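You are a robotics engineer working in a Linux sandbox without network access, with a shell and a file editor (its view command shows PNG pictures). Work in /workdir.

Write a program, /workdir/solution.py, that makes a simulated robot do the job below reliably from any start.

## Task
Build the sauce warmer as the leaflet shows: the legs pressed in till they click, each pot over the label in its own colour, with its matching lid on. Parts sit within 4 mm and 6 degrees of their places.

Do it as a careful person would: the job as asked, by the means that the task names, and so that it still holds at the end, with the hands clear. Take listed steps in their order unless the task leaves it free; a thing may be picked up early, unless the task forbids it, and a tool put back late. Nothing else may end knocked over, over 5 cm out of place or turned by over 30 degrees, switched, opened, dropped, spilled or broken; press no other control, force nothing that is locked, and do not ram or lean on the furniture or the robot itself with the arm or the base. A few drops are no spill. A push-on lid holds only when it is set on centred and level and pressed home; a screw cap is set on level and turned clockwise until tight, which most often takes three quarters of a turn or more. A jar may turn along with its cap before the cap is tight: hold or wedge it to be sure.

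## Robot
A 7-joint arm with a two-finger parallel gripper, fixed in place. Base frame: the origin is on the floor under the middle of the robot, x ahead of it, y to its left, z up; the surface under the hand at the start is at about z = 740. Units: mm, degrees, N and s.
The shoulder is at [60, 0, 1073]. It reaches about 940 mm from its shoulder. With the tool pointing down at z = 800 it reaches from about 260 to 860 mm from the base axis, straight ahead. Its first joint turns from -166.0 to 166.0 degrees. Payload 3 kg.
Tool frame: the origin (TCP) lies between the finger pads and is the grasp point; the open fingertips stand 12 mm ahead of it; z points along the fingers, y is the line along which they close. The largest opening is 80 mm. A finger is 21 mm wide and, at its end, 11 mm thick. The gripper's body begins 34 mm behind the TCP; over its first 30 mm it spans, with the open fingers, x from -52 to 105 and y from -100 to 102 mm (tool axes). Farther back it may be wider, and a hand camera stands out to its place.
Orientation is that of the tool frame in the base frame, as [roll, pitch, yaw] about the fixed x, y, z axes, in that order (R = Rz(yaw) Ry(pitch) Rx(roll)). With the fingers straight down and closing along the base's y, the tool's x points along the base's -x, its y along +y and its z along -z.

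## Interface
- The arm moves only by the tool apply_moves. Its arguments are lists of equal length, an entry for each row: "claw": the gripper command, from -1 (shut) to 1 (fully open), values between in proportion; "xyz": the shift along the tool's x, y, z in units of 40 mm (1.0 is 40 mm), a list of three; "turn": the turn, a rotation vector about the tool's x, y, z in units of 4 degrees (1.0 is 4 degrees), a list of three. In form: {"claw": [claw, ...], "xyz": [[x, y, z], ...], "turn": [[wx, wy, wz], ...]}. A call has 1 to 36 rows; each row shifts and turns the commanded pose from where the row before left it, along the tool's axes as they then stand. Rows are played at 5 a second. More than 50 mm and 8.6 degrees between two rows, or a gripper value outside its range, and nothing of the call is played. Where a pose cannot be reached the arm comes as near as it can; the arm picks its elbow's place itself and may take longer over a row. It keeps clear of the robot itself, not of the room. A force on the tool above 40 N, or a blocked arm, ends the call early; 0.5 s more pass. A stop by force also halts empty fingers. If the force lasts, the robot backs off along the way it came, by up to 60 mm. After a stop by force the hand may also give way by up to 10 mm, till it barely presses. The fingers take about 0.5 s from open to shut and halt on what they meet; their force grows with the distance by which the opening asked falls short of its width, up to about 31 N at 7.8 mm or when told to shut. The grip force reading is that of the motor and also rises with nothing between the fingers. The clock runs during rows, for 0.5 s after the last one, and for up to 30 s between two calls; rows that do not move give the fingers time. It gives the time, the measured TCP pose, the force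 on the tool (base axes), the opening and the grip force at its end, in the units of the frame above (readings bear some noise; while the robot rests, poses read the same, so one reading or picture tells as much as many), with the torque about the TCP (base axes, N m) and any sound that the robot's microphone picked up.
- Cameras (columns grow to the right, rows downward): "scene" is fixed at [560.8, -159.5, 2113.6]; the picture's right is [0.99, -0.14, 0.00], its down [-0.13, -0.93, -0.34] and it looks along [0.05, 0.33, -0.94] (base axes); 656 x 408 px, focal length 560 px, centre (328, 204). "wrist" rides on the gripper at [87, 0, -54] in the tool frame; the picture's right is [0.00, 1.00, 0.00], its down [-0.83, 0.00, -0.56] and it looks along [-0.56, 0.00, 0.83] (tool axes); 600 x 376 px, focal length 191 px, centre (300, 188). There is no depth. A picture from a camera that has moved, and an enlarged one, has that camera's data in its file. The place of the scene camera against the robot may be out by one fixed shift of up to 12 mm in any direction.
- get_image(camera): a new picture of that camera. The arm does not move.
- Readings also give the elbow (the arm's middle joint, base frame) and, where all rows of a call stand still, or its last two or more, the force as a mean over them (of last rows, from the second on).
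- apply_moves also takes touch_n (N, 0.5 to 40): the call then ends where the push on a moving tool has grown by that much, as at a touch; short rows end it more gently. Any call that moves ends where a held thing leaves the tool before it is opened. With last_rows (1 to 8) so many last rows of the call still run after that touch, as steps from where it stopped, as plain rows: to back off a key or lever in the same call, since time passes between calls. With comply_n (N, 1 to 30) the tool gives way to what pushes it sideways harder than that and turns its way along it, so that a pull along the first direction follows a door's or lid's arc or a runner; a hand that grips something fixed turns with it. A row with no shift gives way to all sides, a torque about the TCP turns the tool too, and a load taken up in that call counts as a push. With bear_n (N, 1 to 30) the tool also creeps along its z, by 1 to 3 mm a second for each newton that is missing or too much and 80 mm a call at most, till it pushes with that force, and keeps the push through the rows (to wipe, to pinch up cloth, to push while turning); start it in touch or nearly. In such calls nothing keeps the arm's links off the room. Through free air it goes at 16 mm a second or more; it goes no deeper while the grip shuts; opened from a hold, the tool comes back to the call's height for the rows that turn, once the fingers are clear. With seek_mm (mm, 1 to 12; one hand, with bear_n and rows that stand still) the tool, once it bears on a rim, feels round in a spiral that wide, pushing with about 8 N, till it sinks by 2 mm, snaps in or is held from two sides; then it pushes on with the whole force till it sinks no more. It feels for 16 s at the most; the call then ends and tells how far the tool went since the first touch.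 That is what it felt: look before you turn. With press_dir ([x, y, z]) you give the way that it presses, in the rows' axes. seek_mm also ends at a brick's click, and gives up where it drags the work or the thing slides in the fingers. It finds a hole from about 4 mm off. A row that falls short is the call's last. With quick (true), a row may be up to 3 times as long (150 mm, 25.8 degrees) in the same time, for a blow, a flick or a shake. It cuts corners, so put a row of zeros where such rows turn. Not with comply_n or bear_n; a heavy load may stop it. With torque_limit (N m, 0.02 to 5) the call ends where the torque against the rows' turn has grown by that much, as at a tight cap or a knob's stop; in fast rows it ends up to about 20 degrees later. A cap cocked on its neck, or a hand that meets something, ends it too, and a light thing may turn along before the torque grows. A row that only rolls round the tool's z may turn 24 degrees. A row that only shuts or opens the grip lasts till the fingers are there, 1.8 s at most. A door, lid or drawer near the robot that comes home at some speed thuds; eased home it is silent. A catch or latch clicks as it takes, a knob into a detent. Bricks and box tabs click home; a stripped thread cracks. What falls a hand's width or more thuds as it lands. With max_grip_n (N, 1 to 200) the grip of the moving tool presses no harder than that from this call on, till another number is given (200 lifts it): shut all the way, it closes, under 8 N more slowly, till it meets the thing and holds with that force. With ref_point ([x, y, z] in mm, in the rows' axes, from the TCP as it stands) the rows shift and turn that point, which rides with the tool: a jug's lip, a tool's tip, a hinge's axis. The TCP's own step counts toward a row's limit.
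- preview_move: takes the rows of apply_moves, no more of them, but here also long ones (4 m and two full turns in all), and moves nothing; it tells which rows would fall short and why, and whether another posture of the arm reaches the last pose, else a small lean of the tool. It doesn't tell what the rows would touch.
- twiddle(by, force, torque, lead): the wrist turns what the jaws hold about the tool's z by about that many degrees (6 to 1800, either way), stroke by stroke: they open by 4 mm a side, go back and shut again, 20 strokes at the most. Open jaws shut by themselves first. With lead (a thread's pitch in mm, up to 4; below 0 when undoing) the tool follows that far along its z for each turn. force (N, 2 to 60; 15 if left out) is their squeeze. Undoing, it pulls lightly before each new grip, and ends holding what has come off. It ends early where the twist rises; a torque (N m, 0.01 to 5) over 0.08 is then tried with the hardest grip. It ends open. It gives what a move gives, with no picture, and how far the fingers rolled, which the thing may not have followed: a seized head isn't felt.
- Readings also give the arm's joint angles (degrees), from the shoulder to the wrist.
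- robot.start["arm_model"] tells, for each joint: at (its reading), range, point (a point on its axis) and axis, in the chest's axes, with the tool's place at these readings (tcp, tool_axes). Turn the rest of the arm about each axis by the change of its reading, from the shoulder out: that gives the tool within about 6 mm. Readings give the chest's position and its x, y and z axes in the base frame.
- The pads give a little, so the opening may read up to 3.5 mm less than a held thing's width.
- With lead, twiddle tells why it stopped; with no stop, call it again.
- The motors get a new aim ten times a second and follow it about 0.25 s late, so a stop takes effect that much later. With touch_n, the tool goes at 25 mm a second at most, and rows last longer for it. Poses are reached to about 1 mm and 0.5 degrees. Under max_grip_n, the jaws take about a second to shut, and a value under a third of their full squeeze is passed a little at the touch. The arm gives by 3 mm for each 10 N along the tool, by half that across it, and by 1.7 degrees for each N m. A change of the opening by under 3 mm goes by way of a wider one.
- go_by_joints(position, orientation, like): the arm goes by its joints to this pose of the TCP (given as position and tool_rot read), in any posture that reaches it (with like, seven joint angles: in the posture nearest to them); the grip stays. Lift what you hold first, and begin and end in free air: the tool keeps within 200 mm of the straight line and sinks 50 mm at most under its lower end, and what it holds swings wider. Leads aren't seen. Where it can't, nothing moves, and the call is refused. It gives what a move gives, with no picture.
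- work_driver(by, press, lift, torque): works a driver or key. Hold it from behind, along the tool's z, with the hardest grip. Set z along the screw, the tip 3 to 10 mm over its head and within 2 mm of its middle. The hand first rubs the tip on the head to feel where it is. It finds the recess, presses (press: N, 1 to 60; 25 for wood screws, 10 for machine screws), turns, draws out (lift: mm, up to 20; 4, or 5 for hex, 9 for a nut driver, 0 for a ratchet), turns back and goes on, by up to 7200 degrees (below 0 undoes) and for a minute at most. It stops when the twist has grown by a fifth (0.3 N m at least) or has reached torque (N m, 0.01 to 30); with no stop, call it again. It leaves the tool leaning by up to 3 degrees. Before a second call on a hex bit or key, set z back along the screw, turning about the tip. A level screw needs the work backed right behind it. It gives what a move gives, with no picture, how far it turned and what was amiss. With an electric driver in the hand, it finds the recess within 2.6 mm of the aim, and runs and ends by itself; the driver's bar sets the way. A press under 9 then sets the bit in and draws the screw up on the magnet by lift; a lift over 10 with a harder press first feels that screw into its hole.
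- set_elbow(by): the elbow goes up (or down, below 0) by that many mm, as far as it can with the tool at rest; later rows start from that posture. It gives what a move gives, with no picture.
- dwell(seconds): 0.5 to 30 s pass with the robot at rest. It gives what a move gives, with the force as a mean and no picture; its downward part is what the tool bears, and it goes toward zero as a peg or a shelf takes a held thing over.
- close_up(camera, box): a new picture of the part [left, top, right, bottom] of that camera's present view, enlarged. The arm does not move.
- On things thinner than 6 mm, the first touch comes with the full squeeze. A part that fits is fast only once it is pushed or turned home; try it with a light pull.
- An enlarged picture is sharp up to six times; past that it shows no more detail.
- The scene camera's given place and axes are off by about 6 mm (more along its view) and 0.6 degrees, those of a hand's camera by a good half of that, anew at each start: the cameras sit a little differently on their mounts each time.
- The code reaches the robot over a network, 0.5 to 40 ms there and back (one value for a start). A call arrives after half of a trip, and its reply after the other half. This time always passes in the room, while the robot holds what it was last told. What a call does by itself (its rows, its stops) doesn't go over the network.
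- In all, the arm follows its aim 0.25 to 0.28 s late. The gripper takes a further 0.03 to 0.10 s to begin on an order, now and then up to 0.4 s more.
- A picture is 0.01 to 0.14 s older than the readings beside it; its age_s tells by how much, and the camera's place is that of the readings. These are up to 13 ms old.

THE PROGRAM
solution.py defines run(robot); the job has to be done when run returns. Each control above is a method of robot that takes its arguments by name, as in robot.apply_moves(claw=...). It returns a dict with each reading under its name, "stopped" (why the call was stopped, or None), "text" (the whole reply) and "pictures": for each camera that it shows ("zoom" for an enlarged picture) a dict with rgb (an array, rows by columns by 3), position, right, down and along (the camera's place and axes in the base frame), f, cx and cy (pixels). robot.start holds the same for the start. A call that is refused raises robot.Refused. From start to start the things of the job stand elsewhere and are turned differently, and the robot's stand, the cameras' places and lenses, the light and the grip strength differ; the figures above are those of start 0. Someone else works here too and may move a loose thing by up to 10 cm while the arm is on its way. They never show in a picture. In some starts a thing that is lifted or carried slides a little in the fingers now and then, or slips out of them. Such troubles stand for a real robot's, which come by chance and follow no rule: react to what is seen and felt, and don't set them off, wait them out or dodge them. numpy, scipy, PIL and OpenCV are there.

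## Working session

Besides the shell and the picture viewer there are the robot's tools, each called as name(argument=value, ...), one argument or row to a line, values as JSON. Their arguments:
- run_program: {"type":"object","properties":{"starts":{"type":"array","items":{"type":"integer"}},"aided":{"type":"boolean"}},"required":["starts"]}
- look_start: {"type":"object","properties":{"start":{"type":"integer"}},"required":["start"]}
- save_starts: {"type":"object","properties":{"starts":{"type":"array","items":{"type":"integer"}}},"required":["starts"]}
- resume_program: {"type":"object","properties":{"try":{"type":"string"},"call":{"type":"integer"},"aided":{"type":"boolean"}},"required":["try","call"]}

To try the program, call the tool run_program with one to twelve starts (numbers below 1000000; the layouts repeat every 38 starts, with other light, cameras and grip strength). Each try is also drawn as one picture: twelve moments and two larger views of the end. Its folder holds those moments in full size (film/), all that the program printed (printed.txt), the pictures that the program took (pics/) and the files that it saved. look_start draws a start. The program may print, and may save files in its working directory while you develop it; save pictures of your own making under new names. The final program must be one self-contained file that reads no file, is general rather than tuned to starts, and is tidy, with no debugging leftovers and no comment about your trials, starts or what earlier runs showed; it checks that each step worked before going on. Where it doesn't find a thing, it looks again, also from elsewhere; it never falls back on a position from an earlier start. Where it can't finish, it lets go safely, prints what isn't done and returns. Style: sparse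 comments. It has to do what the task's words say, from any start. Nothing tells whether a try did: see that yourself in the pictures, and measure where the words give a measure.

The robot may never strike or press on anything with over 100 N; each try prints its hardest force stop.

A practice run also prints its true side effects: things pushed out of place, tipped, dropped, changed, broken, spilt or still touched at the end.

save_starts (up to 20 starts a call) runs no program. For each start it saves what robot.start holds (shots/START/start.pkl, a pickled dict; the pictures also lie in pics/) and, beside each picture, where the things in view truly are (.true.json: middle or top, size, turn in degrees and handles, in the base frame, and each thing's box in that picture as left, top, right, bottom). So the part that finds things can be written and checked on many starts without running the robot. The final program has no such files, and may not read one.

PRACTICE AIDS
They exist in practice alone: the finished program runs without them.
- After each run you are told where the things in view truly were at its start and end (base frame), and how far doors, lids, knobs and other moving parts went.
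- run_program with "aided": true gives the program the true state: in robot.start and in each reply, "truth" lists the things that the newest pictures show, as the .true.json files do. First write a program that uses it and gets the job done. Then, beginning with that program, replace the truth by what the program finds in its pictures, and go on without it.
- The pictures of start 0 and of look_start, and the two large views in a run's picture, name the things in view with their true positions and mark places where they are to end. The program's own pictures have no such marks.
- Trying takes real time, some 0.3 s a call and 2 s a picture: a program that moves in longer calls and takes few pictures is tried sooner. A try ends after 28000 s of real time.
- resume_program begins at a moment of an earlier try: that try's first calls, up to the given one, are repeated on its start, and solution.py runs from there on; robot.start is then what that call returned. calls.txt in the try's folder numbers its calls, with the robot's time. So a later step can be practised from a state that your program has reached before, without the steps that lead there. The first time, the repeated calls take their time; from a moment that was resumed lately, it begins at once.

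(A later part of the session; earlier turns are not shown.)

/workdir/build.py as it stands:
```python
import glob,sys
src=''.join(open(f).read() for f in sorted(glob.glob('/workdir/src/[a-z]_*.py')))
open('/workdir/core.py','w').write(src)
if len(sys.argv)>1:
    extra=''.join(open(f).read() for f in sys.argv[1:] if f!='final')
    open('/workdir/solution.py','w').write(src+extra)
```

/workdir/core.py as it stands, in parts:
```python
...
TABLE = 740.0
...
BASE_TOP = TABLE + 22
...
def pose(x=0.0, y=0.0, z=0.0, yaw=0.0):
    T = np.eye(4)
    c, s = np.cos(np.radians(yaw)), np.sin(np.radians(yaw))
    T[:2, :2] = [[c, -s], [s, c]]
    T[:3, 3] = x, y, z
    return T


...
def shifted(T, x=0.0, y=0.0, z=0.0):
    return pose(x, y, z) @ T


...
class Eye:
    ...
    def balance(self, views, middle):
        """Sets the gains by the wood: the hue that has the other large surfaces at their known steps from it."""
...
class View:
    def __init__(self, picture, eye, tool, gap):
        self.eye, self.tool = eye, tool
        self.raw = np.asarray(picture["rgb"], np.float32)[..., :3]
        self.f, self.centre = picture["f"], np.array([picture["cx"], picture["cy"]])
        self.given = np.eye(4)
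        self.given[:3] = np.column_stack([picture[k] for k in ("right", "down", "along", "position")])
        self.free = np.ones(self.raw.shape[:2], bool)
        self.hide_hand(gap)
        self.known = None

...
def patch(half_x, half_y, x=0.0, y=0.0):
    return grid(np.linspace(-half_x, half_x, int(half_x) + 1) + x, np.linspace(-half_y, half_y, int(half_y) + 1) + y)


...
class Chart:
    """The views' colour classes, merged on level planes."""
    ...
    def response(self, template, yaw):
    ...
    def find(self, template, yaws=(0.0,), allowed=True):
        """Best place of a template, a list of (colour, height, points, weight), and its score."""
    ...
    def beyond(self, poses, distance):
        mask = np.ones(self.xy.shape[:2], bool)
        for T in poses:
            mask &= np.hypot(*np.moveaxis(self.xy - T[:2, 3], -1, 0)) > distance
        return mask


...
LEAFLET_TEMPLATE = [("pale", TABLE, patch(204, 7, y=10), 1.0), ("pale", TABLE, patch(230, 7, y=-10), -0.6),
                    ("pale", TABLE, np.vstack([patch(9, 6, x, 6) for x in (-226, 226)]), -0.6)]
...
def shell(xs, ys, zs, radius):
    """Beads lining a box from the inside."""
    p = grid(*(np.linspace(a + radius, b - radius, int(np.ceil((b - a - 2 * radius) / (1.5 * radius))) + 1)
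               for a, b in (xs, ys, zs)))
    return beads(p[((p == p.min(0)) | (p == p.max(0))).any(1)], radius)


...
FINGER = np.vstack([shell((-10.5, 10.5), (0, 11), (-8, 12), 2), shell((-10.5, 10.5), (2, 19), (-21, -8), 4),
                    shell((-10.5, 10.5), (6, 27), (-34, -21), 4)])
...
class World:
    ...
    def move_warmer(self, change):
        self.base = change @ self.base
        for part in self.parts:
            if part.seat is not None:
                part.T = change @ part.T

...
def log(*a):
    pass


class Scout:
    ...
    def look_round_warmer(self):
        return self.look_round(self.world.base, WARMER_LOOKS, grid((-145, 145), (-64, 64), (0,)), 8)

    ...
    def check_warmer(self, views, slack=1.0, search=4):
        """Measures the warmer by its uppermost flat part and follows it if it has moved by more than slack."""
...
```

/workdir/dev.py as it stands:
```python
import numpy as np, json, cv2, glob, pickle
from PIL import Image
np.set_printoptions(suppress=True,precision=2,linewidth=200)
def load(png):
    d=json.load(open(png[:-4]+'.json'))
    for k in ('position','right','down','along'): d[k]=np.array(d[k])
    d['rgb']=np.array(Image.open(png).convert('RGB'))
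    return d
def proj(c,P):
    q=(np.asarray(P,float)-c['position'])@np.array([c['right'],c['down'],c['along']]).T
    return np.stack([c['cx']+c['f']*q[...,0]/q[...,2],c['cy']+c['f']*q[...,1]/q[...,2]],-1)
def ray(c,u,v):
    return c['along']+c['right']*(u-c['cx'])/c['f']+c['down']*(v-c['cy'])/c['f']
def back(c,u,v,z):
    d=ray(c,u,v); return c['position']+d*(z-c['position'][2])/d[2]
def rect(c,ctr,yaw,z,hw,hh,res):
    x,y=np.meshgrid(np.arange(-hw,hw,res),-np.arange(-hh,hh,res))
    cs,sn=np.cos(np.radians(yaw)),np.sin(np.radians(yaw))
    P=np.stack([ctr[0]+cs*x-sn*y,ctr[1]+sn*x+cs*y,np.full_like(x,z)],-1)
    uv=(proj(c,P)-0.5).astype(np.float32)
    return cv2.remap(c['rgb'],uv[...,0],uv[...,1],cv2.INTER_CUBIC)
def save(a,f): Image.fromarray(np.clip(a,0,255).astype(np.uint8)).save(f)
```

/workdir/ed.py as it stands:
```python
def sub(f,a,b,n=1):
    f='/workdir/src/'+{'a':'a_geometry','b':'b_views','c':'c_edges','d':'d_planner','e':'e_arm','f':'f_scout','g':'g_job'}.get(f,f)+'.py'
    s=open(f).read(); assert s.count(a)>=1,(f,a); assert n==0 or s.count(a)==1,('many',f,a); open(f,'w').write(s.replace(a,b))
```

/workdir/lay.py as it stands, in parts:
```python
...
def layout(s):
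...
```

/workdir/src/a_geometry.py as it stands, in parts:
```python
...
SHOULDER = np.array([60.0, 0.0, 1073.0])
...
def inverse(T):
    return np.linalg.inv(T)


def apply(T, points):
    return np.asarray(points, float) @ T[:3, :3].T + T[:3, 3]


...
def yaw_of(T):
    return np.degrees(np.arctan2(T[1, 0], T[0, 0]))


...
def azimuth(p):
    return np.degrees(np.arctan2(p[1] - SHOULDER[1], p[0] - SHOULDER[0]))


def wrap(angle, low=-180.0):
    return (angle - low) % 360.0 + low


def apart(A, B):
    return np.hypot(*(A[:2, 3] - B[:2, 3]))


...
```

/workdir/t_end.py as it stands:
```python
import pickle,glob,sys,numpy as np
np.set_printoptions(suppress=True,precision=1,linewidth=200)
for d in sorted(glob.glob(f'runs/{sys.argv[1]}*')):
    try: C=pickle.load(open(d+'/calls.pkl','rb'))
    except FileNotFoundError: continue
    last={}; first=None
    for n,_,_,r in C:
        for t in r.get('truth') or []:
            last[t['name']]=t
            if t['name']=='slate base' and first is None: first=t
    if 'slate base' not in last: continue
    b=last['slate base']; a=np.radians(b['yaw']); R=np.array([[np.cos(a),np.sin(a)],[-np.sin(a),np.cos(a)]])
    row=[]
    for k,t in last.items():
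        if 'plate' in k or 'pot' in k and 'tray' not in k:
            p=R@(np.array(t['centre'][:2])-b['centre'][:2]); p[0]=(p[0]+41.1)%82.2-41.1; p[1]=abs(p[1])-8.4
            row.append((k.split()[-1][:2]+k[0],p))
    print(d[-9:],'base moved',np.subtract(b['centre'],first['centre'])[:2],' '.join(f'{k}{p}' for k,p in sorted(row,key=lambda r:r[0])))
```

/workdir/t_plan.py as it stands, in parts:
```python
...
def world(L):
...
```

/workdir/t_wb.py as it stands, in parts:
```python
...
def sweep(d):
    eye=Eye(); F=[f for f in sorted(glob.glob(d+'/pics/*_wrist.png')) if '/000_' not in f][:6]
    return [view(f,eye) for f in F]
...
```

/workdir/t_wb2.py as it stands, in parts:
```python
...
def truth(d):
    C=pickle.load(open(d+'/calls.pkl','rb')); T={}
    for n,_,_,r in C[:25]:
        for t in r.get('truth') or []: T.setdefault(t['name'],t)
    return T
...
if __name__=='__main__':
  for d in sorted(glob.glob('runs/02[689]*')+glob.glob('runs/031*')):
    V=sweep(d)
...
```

```bash
cd /workdir && cat lay.py | head -30; python3 - <<'E'
from lay import *
import numpy as np
np.set_printoptions(suppress=True,precision=0,linewidth=200)
R=[]
for s in range(38):
    w=layout(s); w=w[0] if isinstance(w,tuple) else w
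    L,B=w.leaflet,w.base; R.append([*(inverse(L)@B)[:2,3],wrap(yaw_of(L)+90-azimuth(B[:3,3])),apart(L,B),*apply(inverse(L),SHOULDER)[:2],yaw_of(L)])
R=np.array(R); print(R.min(0),R.max(0))
E
```

```text
from dev import *
import os
def layout(s):
    T={}
    fs=glob.glob(f'shots/{s%38}/pics/*.true.json')+glob.glob(f'shots/{s%38}/*.true.json')
    for f in fs:
        d=json.load(open(f)); d=d if isinstance(d,list) else d.get('things',d)
        for t in d: T[(t['name'],tuple(t['centre']))]=t
    for f in glob.glob('runs/*/truth.json'):
        if int(f.split('start')[1].split('/')[0])%38==s%38:
            for t in json.load(open(f)): T[(t['name'],tuple(t['centre']))]=t
    return list(T.values())
if __name__=='__main__':
    import matplotlibTraceback (most recent call last):
  File "<stdin>", line 7, in <module>
AttributeError: 'list' object has no attribute 'leaflet'
```

```bash
cd /workdir && cat t_dry.py; python3 - <<'E'
from lay import layout
from core import *
np.set_printoptions(suppress=True,precision=0,linewidth=200)
R=[]
for s in range(38):
    T={t['name']:t for t in layout(s)}
    if 'warmer leaflet' not in T: print(s,'no leaflet'); continue
    t=T['warmer leaflet']; L=pose(*t['centre'][:2],0,t['yaw'])@pose(0,-96.5); b=T['slate base']; B=pose(*b['centre'][:2],0,b['yaw'])
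    R.append([*(inverse(L)@B)[:2,3],wrap(yaw_of(L)+90-azimuth(B[:3,3])),apart(L,B),*apply(inverse(L),SHOULDER)[:2],yaw_of(L)])
R=np.array(R); print(R.min(0),R.max(0))
E
```

```text
from core import *
import core,sys,time
from t_plan import world,layout
class FC:
    def __init__(s,c):
        st=np.arange(0,1321,3.); s.xy=np.stack(np.meshgrid(st,st),-1)+c-660
    def response(s,*a): return (np.linalg.norm(s.xy-(60,0),axis=-1)>330)*1.
class Dry(Job):
    def __init__(s,w): s.world=w; s.chart=FC(w.base[:2,3]); s.o=[]
    def pick(s,part,target):
        S=s.world.solids(part); c,g=plan_grip(part,target,S)
        if g is None: raise Setback('no grip '+part.name)
        if c>3.5: s.o.append(f'{part.name}:{c:.1f} t{np.degrees(np.arcsin(g.tool[2,0])):.0f} c{clearance(g.tool[None],g.opening,S,SIGHT)[0]:.0f} r{apart(part.T,pose(60)):.0f}')
        s.load=part
    def put_down(s,spot): s.o.append(f'[{s.load.name} aside {apart(spot,s.load.T):.0f}]'); s.load.T=spot
    def insert(s,k): s.load.T=s.world.seat(s.load.kind,k); s.load.seat=k
for n in (map(int,sys.argv[1:]) if len(sys.argv)>1 else range(38)):
    w0=world(layout(n)); w0.parts=[p for p in w0.parts if p.T is not None]; j=Dry(w0); t=time.time()
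    try:
        while j.remaining(): j.do_step(*j.remaining()[0])
    except Setback as e: j.o.append('FAIL '+str(e))
    print(n,'L' if w0.leaflet is not None else '-',' | '.join(j.o),f'{time.time()-t:.0f}s',flush=True)
1 no leaflet
3 no leaflet
4 no leaflet
5 no leaflet
7 no leaflet
9 no leaflet
10 no leaflet
12 no leaflet
13 no leaflet
14 no leaflet
15 no leaflet
16 no leaflet
18 no leaflet
19 no leaflet
20 no leaflet
22 no leaflet
23 no leaflet
25 no leaflet
27 no leaflet
28 no leaflet
30 no leaflet
31 no leaflet
32 no leaflet
33 no leaflet
36 no leaflet
37 no leaflet
[-101. -260.  -28.  130. -140. -828.  -89.] [  84. -130.   22.  266.  217. -672.  -40.]
```

```bash
cd /workdir && python3 - <<'E'
from ed import sub
sub('b','''("pale", TABLE, patch(230, 7, y=-10), -0.6),
                    ("pale", TABLE, np.vstack([patch(9, 6, x, 6) for x in (-226, 226)]), -0.6)]''','''("pale", TABLE, patch(230, 7, y=-10), -0.6),
                    ("pale", TABLE, np.vstack([patch(9, 6, x, 6) for x in (-226, 226)]), -0.6),
                    ("wood+green", TABLE, patch(230, 20, y=-24), 0.5)]''')
sub('f','''        leaflet, sure = chart.find(LEAFLET_TEMPLATE, np.arange(0, 360, 4))
        log('base', score, 'leaflet', sure)
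        if score < 0.4:
            return False
        if sure > 0.4:
            world.leaflet = leaflet
        if world.base is not None:
            world.move_warmer(shifted(base, z=BASE_TOP) @ inverse(world.base))
            return self.check_warmer(self.look_round_warmer(), search=10)
''','''        log('base', score)
        if score < 0.4:
            return False
        if world.base is not None:
            world.move_warmer(shifted(base, z=BASE_TOP) @ inverse(world.base))
            return self.check_warmer(self.look_round_warmer(), search=10)
        behind = chart.beyond([pose(*SHOULDER)], apart(base, pose(*SHOULDER))) & ~chart.beyond([base], 450)
        leaflet, score = chart.find(LEAFLET_TEMPLATE, azimuth(base[:3, 3]) + np.arange(-160, -19, 4), behind)
        log('leaflet', score, leaflet[:2, 3], yaw_of(leaflet))
        world.leaflet = leaflet if score > 0.8 else None
''')
sub('d','''                    shell((-10.5, 10.5), (6, 27), (-34, -21), 4)])''','''                    shell((-10.5, 10.5), (6, 27), (-34, -21), 4), shell((-9, 9), (20, 62), (-34, -23), 5.5)])''')
E
python3 build.py devlog.py; python3 - <<'E'
from t_wb2 import *
def middle(d):
    s=json.load(open(d+'/pics/000_scene.json')); p,a=np.array(s['position']),np.array(s['along']); return p+a*(TABLE-p[2])/a[2]
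for d in sorted(glob.glob('runs/029*')+glob.glob('runs/031*')+glob.glob('runs/028*')):
    V=sweep(d); eye=V[0].eye; eye.balance(V,middle(d)); b=truth(d)['slate base']; base=pose(*b['centre'])
    ch=Chart(V,middle(d),640,5); behind = ch.beyond([pose(*SHOULDER)], apart(base, pose(*SHOULDER))) & ~ch.beyond([base], 450); Y=azimuth(base[:3, 3]) + np.arange(-160, -19, 4)
    L,s=ch.find(LEAFLET_TEMPLATE,Y,behind); t=truth(d)['warmer leaflet']; G=pose(*t['centre'][:2],0,t['yaw'])@pose(0,-96.5)
    s2=max(np.where(behind&ch.beyond([G],120),ch.response(LEAFLET_TEMPLATE,y),-9).max() for y in Y)
    print(d[5:].ljust(13),'leaflet %.2f'%s,(inverse(G)@L)[:2,3],'%.1f'%yaw_of(inverse(G)@L),'rival %.2f'%s2,flush=True)
E
python3 -c "
from core import *
print(len(FINGER))"; OMP_NUM_THREADS=1 timeout 500 python3 t_dry.py | cut -c1-200
```

```text
028_start38   leaflet 1.33 [2.04 1.66] -0.7 rival 0.98
028_start39   leaflet 1.39 [-2.78  2.49] -0.2 rival 1.00
028_start40   leaflet 1.33 [5.41 0.65] -0.0 rival 0.98
028_start41   leaflet 1.39 [-2.28  3.06] 0.1 rival 1.02
028_start43   leaflet 1.38 [-3.62  3.66] 0.8 rival 1.00
028_start44   leaflet 1.30 [-1.55  1.59] 0.7 rival 1.00
028_start46   leaflet 1.33 [-0.93  1.28] -0.4 rival 0.97
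028_start48   leaflet 1.41 [ 1.24 -1.97] -0.4 rival 1.05
029_start100  leaflet 1.39 [-3.41  7.45] 0.3 rival 1.02
029_start107  leaflet 1.40 [-5.64  3.58] 0.7 rival 1.03
029_start37   leaflet 1.41 [5.91 0.94] 0.1 rival 1.02
029_start40   leaflet 1.33 [5.42 0.61] -0.0 rival 0.97
029_start42   leaflet 1.43 [-4.07  5.8 ] -0.1 rival 1.10
029_start58   leaflet 1.40 [-9.03  4.04] 0.3 rival 1.03
029_start59   leaflet 1.40 [-1.18  7.92] 0.1 rival 1.09
029_start96   leaflet 1.39 [-3.89  5.13] 0.3 rival 1.03
031_start40   leaflet 1.33 [5.44 0.53] -0.0 rival 0.97
031_start42   leaflet 1.43 [-4.23  6.28] -0.2 rival 1.10
031_start45   leaflet 1.33 [-3.65  2.68] 0.6 rival 1.01
031_start47   leaflet 1.31 [0.28 7.83] 0.1 rival 1.00
031_start50   leaflet 1.34 [ 1.32 -0.22] 0.5 rival 1.02
031_start51   leaflet 1.43 [ 1.05 -3.85] -0.1 rival 1.02
031_start52   leaflet 1.39 [-7.31  2.78] 0.6 rival 1.06
031_start53   leaflet 1.38 [-1.78  0.78] -0.2 rival 1.02
031_start54   leaflet 1.40 [-3.47  1.94] 0.6 rival 1.06
031_start56   leaflet 1.43 [-0.72  3.13] 0.5 rival 1.03
212
0 L black pot:5.7 t37 c30 r868 | pink pot:4.4 t22 c30 r835 1s
1 -  1s
2 L red pot:6.1 t44 c30 r872 1s
3 -  1s
4 -  1s
5 -  1s
6 L plate:3.8 t-8 c30 r821 1s
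7 - tealight:5.9 t-0 c3 r720 | black pot:4.7 t30 c30 r844 | red lid:3.5 t30 c19 r841 2s
8 L [black pot aside 202] | tealight:4.6 t37 c25 r855 2s
9 - tealight:4.6 t8 c12 r811 1s
10 -  1s
11 L  1s
12 -  1s
13 -  1s
14 -  1s
15 - tealight:4.0 t15 c6 r731 | FAIL no tealight was found 0s
16 - FAIL no leg was found 0s
17 L  1s
18 - tealight:4.0 t8 c12 r796 | red lid:6.8 t44 c11 r850 | [red lid aside 309] 1s
19 -  1s
20 - tealight:7.5 t22 c4 r447 | black pot:4.3 t22 c30 r834 2s
21 L tealight:6.6 t37 c11 r867 | tealight:9.6 t44 c6 r872 3s
22 -  1s
23 - red pot:3.8 t8 c9 r750 | black pot:5.2 t30 c30 r856 1s
24 L black pot:6.2 t44 c12 r882 | [black pot aside 397] | red lid:3.6 t30 c16 r843 1s
25 -  1s
26 L black pot:5.6 t37 c30 r866 2s
27 - red pot:4.1 t15 c30 r813 1s
28 -  1s
29 L  1s
30 -  1s
31 - red pot:6.1 t37 c20 r871 1s
32 - red pot:4.9 t30 c30 r853 1s
33 - black pot:5.2 t30 c30 r856 1s
34 L black pot:4.2 t-8 c20 r806 | pink pot:4.4 t22 c30 r829 1s
35 L tealight:3.5 t22 c25 r832 1s
36 -  1s
37 - black pot:4.3 t22 c30 r829 1s
```

run_program(
  starts=[45,52,51,57,60,61,62,63,65,66],
  aided=true,
)

```text
start 45: the program ran to its end; ended at 419 s after 306 calls; force stops 0; side effects: none; picture: runs/032_start45/film.png
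truly, at the start (base frame, mm): slate base middle [449.0, 393.0, 751.0], turned -48.0 degrees; warmer plate middle [182.0, 659.0, 758.0], turned 41.0 degrees; tealight middle [531.0, 482.0, 748.0], turned 169.0 degrees; red sauce pot middle [759.0, 141.0, 769.0], turned 71.0 degrees; red pot lid middle [886.0, 159.0, 755.0], turned 11.0 degrees; tealight middle [640.0, 127.0, 752.0], turned 156.0 degrees; black sauce pot middle [865.0, 254.0, 765.0], turned 42.0 degrees; black pot lid middle [452.0, 202.0, 755.0], turned 29.0 degrees; tealight middle [698.0, 334.0, 752.0], turned 23.0 degrees; pink sauce pot middle [680.0, 61.0, 769.0], turned 58.0 degrees; pink pot lid middle [710.0, 216.0, 759.0], turned 74.0 degrees; warmer leg middle [186.0, 517.0, 800.0], turned 131.0 degrees; warmer leg middle [232.0, 556.0, 800.0], turned 131.0 degrees; warmer leg middle [277.0, 596.0, 800.0], turned 131.0 degrees; warmer leg middle [322.0, 635.0, 800.0], turned 131.0 degrees; green pot tray middle [679.0, 177.0, 747.0], turned -45.0 degrees
truly, at the end (base frame, mm): slate base middle [449.0, 393.0, 751.0], turned -48.0 degrees; warmer plate middle [456.0, 399.0, 842.0], turned -48.0 degrees; red sauce pot middle [401.0, 461.0, 832.0], turned 112.0 degrees; red pot lid middle [401.0, 461.0, 865.0], turned 52.0 degrees; black sauce pot middle [456.0, 399.0, 832.0], turned 74.0 degrees; black pot lid middle [456.0, 400.0, 865.0], turned 46.0 degrees; pink sauce pot middle [511.0, 338.0, 832.0], turned 89.0 degrees; pink pot lid middle [510.0, 338.0, 865.0], turned 90.0 degrees; warmer leg middle [347.0, 468.0, 800.0], turned 112.0 degrees; warmer leg middle [398.0, 514.0, 800.0], turned 117.0 degrees; warmer leg middle [513.0, 284.0, 800.0], turned 93.0 degrees; warmer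 leg middle [563.0, 329.0, 800.0], turned 97.0 degrees; warmer leaflet middle [650.0, 616.0, 873.0], turned -41.0 degrees; green pot tray middle [679.0, 177.0, 747.0], turned -45.0 degrees; green leg tray middle [205.0, 633.0, 753.0], turned -49.0 degrees
Done.

start 52: the program ran to its end; ended at 463 s after 343 calls; force stops 0; side effects: none; picture: runs/032_start52/film.png
truly, at the start (base frame, mm): slate base middle [382.0, 326.0, 751.0], turned -45.0 degrees; warmer plate middle [128.0, 555.0, 758.0], turned 49.0 degrees; tealight middle [377.0, 135.0, 748.0], turned -174.0 degrees; red sauce pot middle [629.0, -97.0, 765.0], turned -121.0 degrees; red pot lid middle [535.0, 363.0, 755.0], turned -132.0 degrees; tealight middle [397.0, 457.0, 748.0], turned 105.0 degrees; black sauce pot middle [728.0, 19.0, 765.0], turned -109.0 degrees; black pot lid middle [548.0, 54.0, 759.0], turned 162.0 degrees; tealight middle [444.0, 11.0, 748.0], turned -53.0 degrees; pink sauce pot middle [622.0, 125.0, 769.0], turned -52.0 degrees; pink pot lid middle [320.0, 226.0, 755.0], turned 164.0 degrees; warmer leg middle [153.0, 415.0, 800.0], turned 139.0 degrees; warmer leg middle [192.0, 460.0, 800.0], turned 139.0 degrees; warmer leg middle [231.0, 506.0, 800.0], turned 139.0 degrees; warmer leg middle [270.0, 551.0, 800.0], turned 139.0 degrees; green pot tray middle [608.0, 106.0, 747.0], turned -45.0 degrees
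truly, at the end (base frame, mm): slate base middle [382.0, 326.0, 751.0], turned -45.0 degrees; warmer plate middle [388.0, 333.0, 842.0], turned -45.0 degrees; red sauce pot middle [330.0, 389.0, 832.0], turned -55.0 degrees; red pot lid middle [330.0, 389.0, 865.0], turned -111.0 degrees; black sauce pot middle [388.0, 333.0, 832.0], turned -64.0 degrees; black pot lid middle [388.0, 333.0, 865.0], turned -157.0 degrees; pink sauce pot middle [446.0, 275.0, 832.0], turned -26.0 degrees; pink pot lid middle [445.0, 274.0, 865.0], turned 159.0 degrees; warmer leg middle [276.0, 395.0, 800.0], turned 125.0 degrees; warmer leg middle [324.0, 444.0, 800.0], turned 126.0 degrees; warmer leg middle [500.0, 269.0, 800.0], turned 101.0 degrees; warmer leaflet middle [565.0, 567.0, 873.0], turned -50.0 degrees; green leg tray middle [155.0, 532.0, 753.0], turned -41.0 degrees; green pot tray middle [608.0, 106.0, 747.0], turned -45.0 degrees
Setback: the black lid isn't held any more
Done.

start 51: the program ran to its end; ended at 406 s after 301 calls; force stops 0; side effects: none; picture: runs/032_start51/film.png
truly, at the start (base frame, mm): slate base middle [452.0, 417.0, 751.0], turned -22.0 degrees; warmer plate middle [164.0, 623.0, 758.0], turned 46.0 degrees; tealight middle [610.0, 225.0, 752.0], turned 115.0 degrees; red sauce pot middle [664.0, 47.0, 769.0], turned 101.0 degrees; red pot lid middle [853.0, 122.0, 755.0], turned 129.0 degrees; tealight middle [319.0, 257.0, 748.0], turned 9.0 degrees; black sauce pot middle [675.0, 289.0, 769.0], turned -17.0 degrees; black pot lid middle [540.0, 89.0, 759.0], turned 99.0 degrees; tealight middle [454.0, 71.0, 748.0], turned 35.0 degrees; pink sauce pot middle [815.0, 259.0, 765.0], turned 104.0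 degrees; pink pot lid middle [636.0, 148.0, 759.0], turned 135.0 degrees; warmer leg middle [181.0, 482.0, 800.0], turned 136.0 degrees; warmer leg middle [222.0, 525.0, 800.0], turned 136.0 degrees; warmer leg middle [264.0, 568.0, 800.0], turned 136.0 degrees; warmer leg middle [305.0, 611.0, 800.0], turned 136.0 degrees; warmer leaflet middle [650.0, 593.0, 873.0], turned -44.0 degrees
truly, at the end (base frame, mm): slate base middle [451.0, 417.0, 751.0], turned -22.0 degrees; warmer plate middle [455.0, 426.0, 842.0], turned -22.0 degrees; tealight middle [530.0, 394.0, 764.0], turned 132.0 degrees; red sauce pot middle [379.0, 458.0, 832.0], turned 157.0 degrees; red pot lid middle [379.0, 458.0, 865.0], turned 177.0 degrees; tealight middle [378.0, 457.0, 764.0], turned 10.0 degrees; black sauce pot middle [454.0, 426.0, 832.0], turned 6.0 degrees; black pot lid middle [454.0, 426.0, 865.0], turned 138.0 degrees; tealight middle [454.0, 426.0, 764.0], turned 82.0 degrees; pink sauce pot middle [531.0, 396.0, 832.0], turned 137.0 degrees; pink pot lid middle [532.0, 396.0, 865.0], turned 163.0 degrees; warmer leg middle [327.0, 441.0, 800.0], turned 118.0 degrees; warmer leg middle [353.0, 504.0, 800.0], turned 123.0 degrees; warmer leg middle [556.0, 346.0, 800.0], turned 104.0 degrees; warmer leg middle [582.0, 409.0, 800.0], turned 108.0 degrees; warmer leaflet middle [650.0, 593.0, 873.0], turned -44.0 degrees
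Done.

start 57: the program ran to its end; ended at 719 s after 473 calls; force stops 0; side effects: none; picture: runs/032_start57/film.png
truly, at the start (base frame, mm): slate base middle [373.0, 498.0, 751.0], turned -47.0 degrees; warmer plate middle [128.0, 717.0, 758.0], turned 45.0 degrees; tealight middle [603.0, 320.0, 752.0], turned -69.0 degrees; red sauce pot middle [680.0, 88.0, 765.0], turned 135.0 degrees; red pot lid middle [693.0, 345.0, 759.0], turned 99.0 degrees; tealight middle [582.0, 244.0, 752.0], turned 6.0 degrees; black sauce pot middle [539.0, 168.0, 769.0], turned -154.0 degrees; black pot lid middle [267.0, 396.0, 755.0], turned 79.0 degrees; tealight middle [501.0, 536.0, 748.0], turned 98.0 degrees; pink sauce pot middle [664.0, 207.0, 769.0], turned -17.0 degrees; pink pot lid middle [587.0, 469.0, 755.0], turned 26.0 degrees; warmer leg middle [141.0, 575.0, 800.0], turned 135.0 degrees; warmer leg middle [184.0, 618.0, 800.0], turned 135.0 degrees; warmer leg middle [227.0, 660.0, 800.0], turned 135.0 degrees; warmer leg middle [269.0, 702.0, 800.0], turned 135.0 degrees; green pot tray middle [608.0, 247.0, 747.0], turned -45.0 degrees
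truly, at the end (base frame, mm): slate base middle [373.0, 498.0, 751.0], turned -47.0 degrees; warmer plate middle [379.0, 504.0, 842.0], turned -47.0 degrees; red sauce pot middle [323.0, 565.0, 832.0], turned -172.0 degrees; red pot lid middle [323.0, 565.0, 865.0], turned 137.0 degrees; black sauce pot middle [379.0, 505.0, 832.0], turned -116.0 degrees; black pot lid middle [379.0, 505.0, 865.0], turned 73.0 degrees; pink sauce pot middle [435.0, 444.0, 832.0], turned 142.0 degrees; pink pot lid middle [436.0, 444.0, 865.0], turned 34.0 degrees; warmer leg middle [270.0, 571.0, 800.0], turned 128.0 degrees; warmer leg middle [319.0, 617.0, 800.0], turned 128.0 degrees; warmer leg middle [439.0, 390.0, 800.0], turned 108.0 degrees; warmer leaflet middle [585.0, 709.0, 873.0], turned -47.0 degrees; green leg tray middle [153.0, 692.0, 753.0], turned -45.0 degrees; green pot tray middle [608.0, 247.0, 747.0], turned -45.0 degrees
Setback: a move ended early (stopped in row 8: the held thing left the tool; the commanded pose is now the measured one)
Setback: the pink pot isn't where it was
Setback: the pink pot isn't where it was
Setback: the pink pot isn't where it was
Done.

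start 60: the program ran to its end; ended at 401 s after 289 calls; force stops 0; side effects: none; picture: runs/032_start60/film.png
truly, at the start (base frame, mm): slate base middle [474.0, 501.0, 751.0], turned -63.0 degrees; warmer plate middle [161.0, 679.0, 758.0], turned 47.0 degrees; tealight middle [631.0, 239.0, 752.0], turned -85.0 degrees; red sauce pot middle [677.0, 170.0, 769.0], turned -97.0 degrees; red pot lid middle [698.0, 295.0, 759.0], turned -129.0 degrees; tealight middle [608.0, 116.0, 752.0], turned 144.0 degrees; black sauce pot middle [782.0, 345.0, 765.0], turned -154.0 degrees; black pot lid middle [734.0, 80.0, 755.0], turned 76.0 degrees; tealight middle [316.0, 377.0, 748.0], turned 12.0 degrees; pink sauce pot middle [381.0, 292.0, 765.0], turned 73.0 degrees; pink pot lid middle [474.0, 264.0, 755.0], turned -132.0 degrees; warmer leg middle [182.0, 538.0, 800.0], turned 137.0 degrees; warmer leg middle [222.0, 582.0, 800.0], turned 137.0 degrees; warmer leg middle [263.0, 627.0, 800.0], turned 137.0 degrees; warmer leg middle [303.0, 671.0, 800.0], turned 137.0 degrees; green leg tray middle [187.0, 655.0, 753.0], turned -43.0 degrees
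truly, at the end (base frame, mm): slate base middle [473.0, 501.0, 751.0], turned -63.0 degrees; warmer plate middle [481.0, 506.0, 842.0], turned -63.0 degrees; red sauce pot middle [444.0, 579.0, 832.0], turned -70.0 degrees; red pot lid middle [445.0, 579.0, 865.0], turned -98.0 degrees; black sauce pot middle [482.0, 505.0, 832.0], turned -128.0 degrees; black pot lid middle [482.0, 506.0, 865.0], turned 117.0 degrees; pink sauce pot middle [518.0, 431.0, 832.0], turned 75.0 degrees; pink pot lid middle [519.0, 432.0, 865.0], turned -121.0 degrees; warmer leg middle [395.0, 600.0, 800.0], turned 122.0 degrees; warmer leg middle [456.0, 631.0, 800.0], turned 122.0 degrees; warmer leg middle [506.0, 379.0, 800.0], turned 107.0 degrees; warmer leg middle [567.0, 409.0, 800.0], turned 107.0 degrees; warmer leaflet middle [663.0, 638.0, 873.0], turned -45.0 degrees; green leg tray middle [187.0, 655.0, 753.0], turned -43.0 degrees; green pot tray middle [643.0, 212.0, 747.0], turned -45.0 degrees
Done.

start 61: the program ran to its end; ended at 500 s after 358 calls; force stops 0; side effects: none; picture: runs/032_start61/film.png
truly, at the start (base frame, mm): slate base middle [446.0, 474.0, 751.0], turned -41.0 degrees; warmer plate middle [209.0, 718.0, 758.0], turned 45.0 degrees; tealight middle [601.0, 63.0, 748.0], turned -42.0 degrees; red sauce pot middle [586.0, 535.0, 765.0], turned 39.0 degrees; red pot lid middle [742.0, 325.0, 759.0], turned 135.0 degrees; tealight middle [282.0, 394.0, 748.0], turned 76.0 degrees; black sauce pot middle [822.0, 391.0, 765.0], turned 150.0 degrees; black pot lid middle [402.0, 328.0, 755.0], turned 32.0 degrees; tealight middle [656.0, 355.0, 752.0], turned -164.0 degrees; pink sauce pot middle [561.0, 182.0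, 769.0], turned -151.0 degrees; pink pot lid middle [808.0, 290.0, 759.0], turned 49.0 degrees; warmer leg middle [223.0, 576.0, 800.0], turned 135.0 degrees; warmer leg middle [265.0, 619.0, 800.0], turned 135.0 degrees; warmer leg middle [308.0, 661.0, 800.0], turned 135.0 degrees; warmer leg middle [350.0, 704.0, 800.0], turned 135.0 degrees; green pot tray middle [679.0, 247.0, 747.0], turned -45.0 degrees
truly, at the end (base frame, mm): slate base middle [446.0, 474.0, 751.0], turned -41.0 degrees; warmer plate middle [453.0, 481.0, 842.0], turned -41.0 degrees; red sauce pot middle [389.0, 534.0, 832.0], turned 54.0 degrees; red pot lid middle [389.0, 535.0, 865.0], turned 170.0 degrees; black sauce pot middle [452.0, 482.0, 832.0], turned 174.0 degrees; black pot lid middle [452.0, 482.0, 865.0], turned 41.0 degrees; pink sauce pot middle [514.0, 427.0, 832.0], turned -127.0 degrees; pink pot lid middle [514.0, 428.0, 865.0], turned 74.0 degrees; warmer leg middle [335.0, 535.0, 800.0], turned 124.0 degrees; warmer leg middle [380.0, 587.0, 800.0], turned 125.0 degrees; warmer leg middle [523.0, 374.0, 800.0], turned 104.0 degrees; warmer leg middle [568.0, 425.0, 800.0], turned 110.0 degrees; warmer leaflet middle [673.0, 704.0, 873.0], turned -44.0 degrees; green leg tray middle [233.0, 693.0, 753.0], turned -45.0 degrees; green pot tray middle [679.0, 247.0, 747.0], turned -45.0 degrees
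Setback: the red pot isn't where it was
Setback: there is no room to set the pink pot down
Done.

start 62: the program ran to its end; ended at 473 s after 340 calls; force stops 0; side effects: none; picture: runs/032_start62/film.png
truly, at the start (base frame, mm): slate base middle [528.0, 409.0, 751.0], turned -46.0 degrees; warmer plate middle [260.0, 648.0, 758.0], turned 49.0 degrees; tealight middle [655.0, 466.0, 748.0], turned -161.0 degrees; red sauce pot middle [653.0, 148.0, 769.0], turned -168.0 degrees; red pot lid middle [882.0, 189.0, 759.0], turned -115.0 degrees; tealight middle [725.0, 57.0, 752.0], turned -2.0 degrees; black sauce pot middle [872.0, 345.0, 765.0], turned -56.0 degrees; black pot lid middle [422.0, 293.0, 755.0], turned -53.0 degrees; tealight middle [522.0, 219.0, 748.0], turned 180.0 degrees; pink sauce pot middle [831.0, 44.0, 765.0], turned -42.0 degrees; pink pot lid middle [702.0, 224.0, 759.0], turned 41.0 degrees; warmer leg middle [284.0, 508.0, 800.0], turned 139.0 degrees; warmer leg middle [324.0, 553.0, 800.0], turned 139.0 degrees; warmer leg middle [363.0, 599.0, 800.0], turned 139.0 degrees; warmer leg middle [402.0, 644.0, 800.0], turned 139.0 degrees; green leg tray middle [287.0, 625.0, 753.0], turned -41.0 degrees
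truly, at the end (base frame, mm): slate base middle [527.0, 409.0, 751.0], turned -46.0 degrees; warmer plate middle [534.0, 416.0, 842.0], turned -47.0 degrees; red sauce pot middle [478.0, 476.0, 832.0], turned -134.0 degrees; red pot lid middle [478.0, 476.0, 865.0], turned -81.0 degrees; black sauce pot middle [533.0, 415.0, 832.0], turned -38.0 degrees; black pot lid middle [534.0, 416.0, 865.0], turned -50.0 degrees; pink sauce pot middle [591.0, 356.0, 832.0], turned -13.0 degrees; pink pot lid middle [592.0, 357.0, 865.0], turned 55.0 degrees; warmer leg middle [423.0, 482.0, 800.0], turned 124.0 degrees; warmer leg middle [473.0, 528.0, 800.0], turned 129.0 degrees; warmer leg middle [595.0, 302.0, 800.0], turned 104.0 degrees; warmer leg middle [644.0, 349.0, 800.0], turned 108.0 degrees; warmer leaflet middle [721.0, 630.0, 873.0], turned -40.0 degrees; green leg tray middle [287.0, 625.0, 753.0], turned -41.0 degrees; green pot tray middle [750.0, 177.0, 747.0], turned -45.0 degrees
Done.

start 63: the program ran to its end; ended at 437 s after 329 calls; force stops 0; side effects: none; picture: runs/032_start63/film.png
truly, at the start (base frame, mm): slate base middle [402.0, 362.0, 751.0], turned 53.0 degrees; warmer plate middle [103.0, 673.0, 758.0], turned 55.0 degrees; tealight middle [548.0, 117.0, 752.0], turned 46.0 degrees; red sauce pot middle [591.0, 177.0, 769.0], turned -123.0 degrees; red pot lid middle [711.0, 371.0, 755.0], turned 27.0 degrees; tealight middle [794.0, 268.0, 748.0], turned 119.0 degrees; black sauce pot middle [488.0, 209.0, 769.0], turned 88.0 degrees; black pot lid middle [722.0, 143.0, 755.0], turned -50.0 degrees; tealight middle [348.0, 495.0, 748.0], turned -164.0 degrees; pink sauce pot middle [649.0, 38.0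, 765.0], turned -151.0 degrees; pink pot lid middle [578.0, 317.0, 759.0], turned -45.0 degrees; warmer leg middle [141.0, 536.0, 800.0], turned 145.0 degrees; warmer leg middle [176.0, 585.0, 800.0], turned 145.0 degrees; warmer leg middle [210.0, 634.0, 800.0], turned 145.0 degrees; warmer leg middle [245.0, 684.0, 800.0], turned 145.0 degrees; green pot tray middle [573.0, 212.0, 747.0], turned -45.0 degrees
truly, at the end (base frame, mm): slate base middle [401.0, 362.0, 751.0], turned 53.0 degrees; warmer plate middle [394.0, 368.0, 842.0], turned 53.0 degrees; red sauce pot middle [344.0, 303.0, 832.0], turned -95.0 degrees; red pot lid middle [344.0, 303.0, 865.0], turned 44.0 degrees; black sauce pot middle [394.0, 370.0, 832.0], turned 111.0 degrees; black pot lid middle [394.0, 371.0, 865.0], turned -12.0 degrees; pink sauce pot middle [443.0, 435.0, 832.0], turned -108.0 degrees; pink pot lid middle [443.0, 436.0, 865.0], turned -27.0 degrees; warmer leg middle [347.0, 248.0, 800.0], turned 103.0 degrees; warmer leg middle [292.0, 289.0, 800.0], turned 88.0 degrees; warmer leg middle [496.0, 446.0, 800.0], turned 113.0 degrees; warmer leg middle [441.0, 487.0, 800.0], turned 93.0 degrees; green pot tray middle [573.0, 212.0, 747.0], turned -45.0 degrees; warmer leaflet middle [551.0, 664.0, 873.0], turned -43.0 degrees; green leg tray middle [132.0, 653.0, 753.0], turned -35.0 degrees
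Done.

start 65: the program ran to its end; ended at 387 s after 285 calls; force stops 0; side effects: none; picture: runs/032_start65/film.png
truly, at the start (base frame, mm): slate base middle [477.0, 327.0, 751.0], turned -47.0 degrees; warmer plate middle [196.0, 584.0, 758.0], turned 49.0 degrees; tealight middle [403.0, 233.0, 748.0], turned 142.0 degrees; red sauce pot middle [829.0, 265.0, 765.0], turned 42.0 degrees; red pot lid middle [712.0, 190.0, 759.0], turned -8.0 degrees; tealight middle [526.0, 462.0, 748.0], turned 152.0 degrees; black sauce pot middle [805.0, 100.0, 769.0], turned 125.0 degrees; black pot lid middle [573.0, 127.0, 759.0], turned 41.0 degrees; tealight middle [596.0, 402.0, 748.0], turned 106.0 degrees; pink sauce pot middle [667.0, -111.0, 765.0], turned -103.0 degrees; pink pot lid middle [713.0, 45.0, 759.0], turned 119.0 degrees; warmer leg middle [220.0, 444.0, 800.0], turned 139.0 degrees; warmer leg middle [260.0, 489.0, 800.0], turned 139.0 degrees; warmer leg middle [299.0, 534.0, 800.0], turned 139.0 degrees; warmer leg middle [338.0, 580.0, 800.0], turned 139.0 degrees; warmer leaflet middle [688.0, 524.0, 873.0], turned -46.0 degrees
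truly, at the end (base frame, mm): slate base middle [477.0, 327.0, 751.0], turned -47.0 degrees; warmer plate middle [484.0, 334.0, 842.0], turned -47.0 degrees; red sauce pot middle [427.0, 394.0, 832.0], turned 70.0 degrees; red pot lid middle [427.0, 395.0, 865.0], turned 25.0 degrees; black sauce pot middle [483.0, 334.0, 832.0], turned 158.0 degrees; black pot lid middle [484.0, 333.0, 865.0], turned 64.0 degrees; pink sauce pot middle [540.0, 274.0, 832.0], turned -65.0 degrees; pink pot lid middle [541.0, 274.0, 865.0], turned 147.0 degrees; warmer leg middle [374.0, 400.0, 800.0], turned 123.0 degrees; warmer leg middle [424.0, 447.0, 800.0], turned 123.0 degrees; warmer leg middle [593.0, 265.0, 800.0], turned 103.0 degrees; warmer leaflet middle [688.0, 524.0, 873.0], turned -46.0 degrees; green pot tray middle [679.0, 106.0, 747.0], turned -45.0 degrees; green leg tray middle [222.0, 561.0, 753.0], turned -41.0 degrees
Done.

start 66: the program ran to its end; ended at 423 s after 307 calls; force stops 0; side effects: none; picture: runs/032_start66/film.png
truly, at the start (base frame, mm): slate base middle [369.0, 381.0, 751.0], turned -42.0 degrees; warmer plate middle [137.0, 633.0, 758.0], turned 53.0 degrees; tealight middle [418.0, 535.0, 748.0], turned 107.0 degrees; red sauce pot middle [648.0, 226.0, 769.0], turned 136.0 degrees; red pot lid middle [489.0, 134.0, 759.0], turned 138.0 degrees; tealight middle [526.0, 465.0, 748.0], turned 3.0 degrees; black sauce pot middle [809.0, 157.0, 765.0], turned -101.0 degrees; black pot lid middle [599.0, 388.0, 755.0], turned -59.0 degrees; tealight middle [761.0, 307.0, 748.0], turned -148.0 degrees; pink sauce pot middle [710.0, 16.0, 765.0], turned -109.0 degrees; pink pot lid middle [603.0, 76.0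, 759.0], turned -141.0 degrees; warmer leg middle [171.0, 495.0, 800.0], turned 143.0 degrees; warmer leg middle [207.0, 543.0, 800.0], turned 143.0 degrees; warmer leg middle [243.0, 591.0, 800.0], turned 143.0 degrees; warmer leg middle [279.0, 639.0, 800.0], turned 143.0 degrees; green pot tray middle [608.0, 177.0, 747.0], turned -45.0 degrees
truly, at the end (base frame, mm): slate base middle [368.0, 381.0, 751.0], turned -42.0 degrees; warmer plate middle [374.0, 388.0, 842.0], turned -42.0 degrees; red sauce pot middle [313.0, 444.0, 832.0], turned 171.0 degrees; red pot lid middle [313.0, 443.0, 865.0], turned -179.0 degrees; black sauce pot middle [374.0, 388.0, 832.0], turned -62.0 degrees; black pot lid middle [375.0, 389.0, 865.0], turned -46.0 degrees; pink sauce pot middle [435.0, 334.0, 832.0], turned -70.0 degrees; pink pot lid middle [435.0, 335.0, 865.0], turned -114.0 degrees; warmer leg middle [259.0, 444.0, 800.0], turned 134.0 degrees; warmer leg middle [304.0, 495.0, 800.0], turned 133.0 degrees; warmer leg middle [444.0, 279.0, 800.0], turned 109.0 degrees; warmer leg middle [489.0, 330.0, 800.0], turned 109.0 degrees; green leg tray middle [165.0, 612.0, 753.0], turned -37.0 degrees; warmer leaflet middle [528.0, 700.0, 873.0], turned -46.0 degrees; green pot tray middle [608.0, 177.0, 747.0], turned -45.0 degrees
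Done.
```

```bash
cd /workdir && python3 t_end.py 032; python3 t_end.py 031 | grep -v -E "start(45|52)"; grep -E "calibrated|black (pot|lid)|plate|inspect|warmer [01]" runs/032_start63/log.txt | grep -v -E "confirm|cand|seek" | tail -34 | cut -c1-110
```

```text
2_start45 base moved [0. 0.] lib[-0.5  1.5] lip[-0.5  0.1] lir[-0.5  1.4] plw[0.2 0.8] pob[0.2 0.8] pop[0.2 0.9] por[-0.5  1.4]
2_start51 base moved [-1.  0.] lib[-0.6  1.1] lip[0.8 2.5] lir[0.1 2.6] plw[0.3 1.4] pob[-0.6  1.1] pop[-0.2  2.1] por[0.1 2.6]
2_start52 base moved [0. 0.] lib[-0.7  0.8] lip[-0.9 -0.6] lir[ 0.9 -0.6] plw[-0.7  0.8] pob[-0.7  0.8] pop[-0.9  0.8] por[ 0.9 -0.6]
2_start57 base moved [0. 0.] lib[-1.   0.8] lip[0.3 0.8] lir[-0.9  0.7] plw[-0.3  0.1] pob[-1.   0.8] pop[-0.4  0.1] por[-0.9  0.7]
2_start60 base moved [-1.  0.] lib[-0.4  1.9] lip[0.2 1.3] lir[-0.   2.1] plw[-0.8  1. ] pob[0.5 1.4] pop[ 0.6 -0.1] por[-0.5  1.2]
2_start61 base moved [0. 0.] lib[-0.7  1.6] lip[-0.7  1.5] lir[-0.8  0.2] plw[0.7 1.5] pob[-0.7  1.6] pop[-0.   0.7] por[-0.2 -0.5]
2_start62 base moved [-1.  0.] lib[-0.2  1.5] lip[0.4 2.2] lir[-0.   2.9] plw[-0.2  1.5] pob[-0.1  0.1] pop[0.4 0.8] por[-0.   2.9]
2_start63 base moved [-1.  0.] lib[3.  2.6] lip[2.2 2.6] lir[0.8 1.6] plw[0.6 0.8] pob[2.2 2. ] pop[1.4 2. ] por[0.8 1.6]
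2_start65 base moved [0. 0.] lib[0.4 0.8] lip[0.2 2.3] lir[-1.6  1.4] plw[-0.3  1.5] pob[-1.   0.8] pop[-0.5  1.5] por[-0.9  0.7]
2_start66 base moved [-1.  0.] lib[-0.2  2.2] lip[-1.6  2.2] lir[-0.2  0.9] plw[-0.2  0.8] pob[-0.2  0.8] pop[-1.   1.5] por[-0.8  1.6]
1_start40 base moved [-1.  0.] lib[1. 1.] lip[ 1.6 -0.3] lir[-0.4  2.8] plw[0.4 0.2] pob[1.8 0.4] pop[ 1. -1.] por[-0.2  1.4]
1_start42 base moved [0. 0.] lib[-2.1  2.2] lip[-0.9  2.2] lir[-1.9  0.8] plw[-1.4  1.5] pob[-1.4  1.5] pop[-1.6  1.5] por[-1.9  0.8]
1_start47 base moved [-1.  0.] lib[-1.4  0.1] lip[-0.2  1.5] lir[-0.5  0.8] plw[0.  1.5] pob[0.  0.1] pop[-0.2  1.5] por[-1.2  0.1]
1_start50 base moved [0. 0.] lib[2.1 0.8] lip[1.2 0.1] lir[0.2 0.1] plw[0.  0.1] pob[1.4 0.1] pop[ 0.5 -0.6] por[ 0.9 -0.6]
1_start51 base moved [0. 1.] lib[-1.5  0.7] lip[-0.7  0.8] lir[-0.8  2.3] plw[-0.2  0.1] pob[-0.6  1.1] pop[-0.7  0.8] por[-0.5  1.3]
1_start53 base moved [0. 0.] lib[1.2 0.6] lip[-0.7  0.1] lir[-1.7  2.2] plw[-0.7  1.1] pob[1.2 0.6] pop[-0.7  0.1] por[-0.8  2. ]
1_start54 base moved [0. 0.] lib[-1.4  1.5] lip[-0.9  0.8] lir[-1.2  1.5] plw[-0.7  0.8] pob[-1.4  1.5] pop[-1.6  0.1] por[-0.5  0.8]
1_start56 base moved [0. 0.] lib[0.2 2.2] lip[0.2 0.7] lir[0.9 3. ] plw[-0.5  1.6] pob[0.2 2.2] pop[-0.4  1.5] por[0.7 1.6]
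[130 169s] warmer 0.94 [-0.32 -0.48] 0.00
[138 177s] warmer 0.93 [-0.45 -0.08] -0.12
[159 206s] warmer 0.87 [-0.98  0.26] -0.13
[177 230s] warmer 0.92 [ 0.25 -0.32] 0.08
[183 238s] grip plate 0.63 tilt -0.00 [631.66 -60.11] 44
[185 242s] pin plate 1.00 [102.55 673.74 756.  ] [-0.56  0.08] 54.74
[189 249s] pin plate 0.98 [102.76 673.61 756.  ] [ 0.21 -0.13] 54.77
[195 258s] hold plate 0.96 [0.1  1.01 0.31] [-0.08 -0.06  0.3 ]
[196 258s] warmer 1.00 [ 0.11 -0.34] 0.08
[199 264s] set plate True [0.46 0.55 0.66] False
[201 268s]    TRUTH warmer plate [394.0, 368.0, 842.0] yaw 53.00 tilt 0 was [103.0, 673.0, 758.0] tcp [419.2 4
[202 268s] pin plate 0.97 [393.9  368.79 840.  ] [0.36 0.93] 52.81
[215 284s] warmer 0.85 [-0.17 -0.27] 0.00
[222 296s] grip black pot 2.72 tilt -0.00 [395.33   1.01] 76
[224 298s] pin black pot 0.87 [487.88 209.77 744.  ] [-0.8   0.59] 0.00
[228 303s] pin black pot 0.81 [487.88 209.66 744.  ] [-0.   -0.11] 0.00
[233 309s] hold black pot 0.86 [0.09 0.42 0.48] [ 0.   -0.38  0.  ]
[234 309s] warmer 0.93 [-0.25 -0.07] 0.02
[237 316s] set black pot True [-0.68  0.44 -0.39] False
[240 319s] pin black pot 0.77 [392.59 368.82 807.  ] [-1.13  0.49] 47.89
[252 337s] warmer 0.93 [ 0.01 -0.09] 0.04
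[278 373s] grip black lid 0.34 tilt -0.00 [597.54  42.19] 34
[281 378s] pin black lid 0.89 [722.2  143.24 740.  ] [0.28 0.21] 0.00
[285 382s] pin black lid 0.65 [722.1  142.92 740.  ] [-0.1  -0.32] 0.00
[290 390s] hold black lid 0.75 [-0.62  0.33 -0.53] [0.   2.94 0.  ]
[291 390s] pin black pot 0.63 [392.43 368.93 807.  ] [-0.17  0.11] 47.89
[294 394s] set black lid True [ 1.24  2.18 -0.1 ] False
[295 396s] pressed black lid [ 0.54  2.78 -0.1 ] False
[297 399s]    TRUTH black pot lid [394.0, 371.0, 865.0] yaw -12.00 tilt 0 was [722.0, 143.0, 755.0] tcp [391.1
[298 399s] pin black lid 0.84 [393.79 371.15 850.  ] [0.72 2.81] 7.89
[329 437s] warmer 0.86 [-0.13 -0.12] 0.07
[329 437s] inspect red lid 0.65 [-0.67  0.96 -0.51] 1.17
[329 437s] inspect black lid 0.72 [-0.01  2.96  0.49] 1.07
[329 437s] inspect pink lid 0.71 [-0.37  3.08 -0.24] 1.98
```

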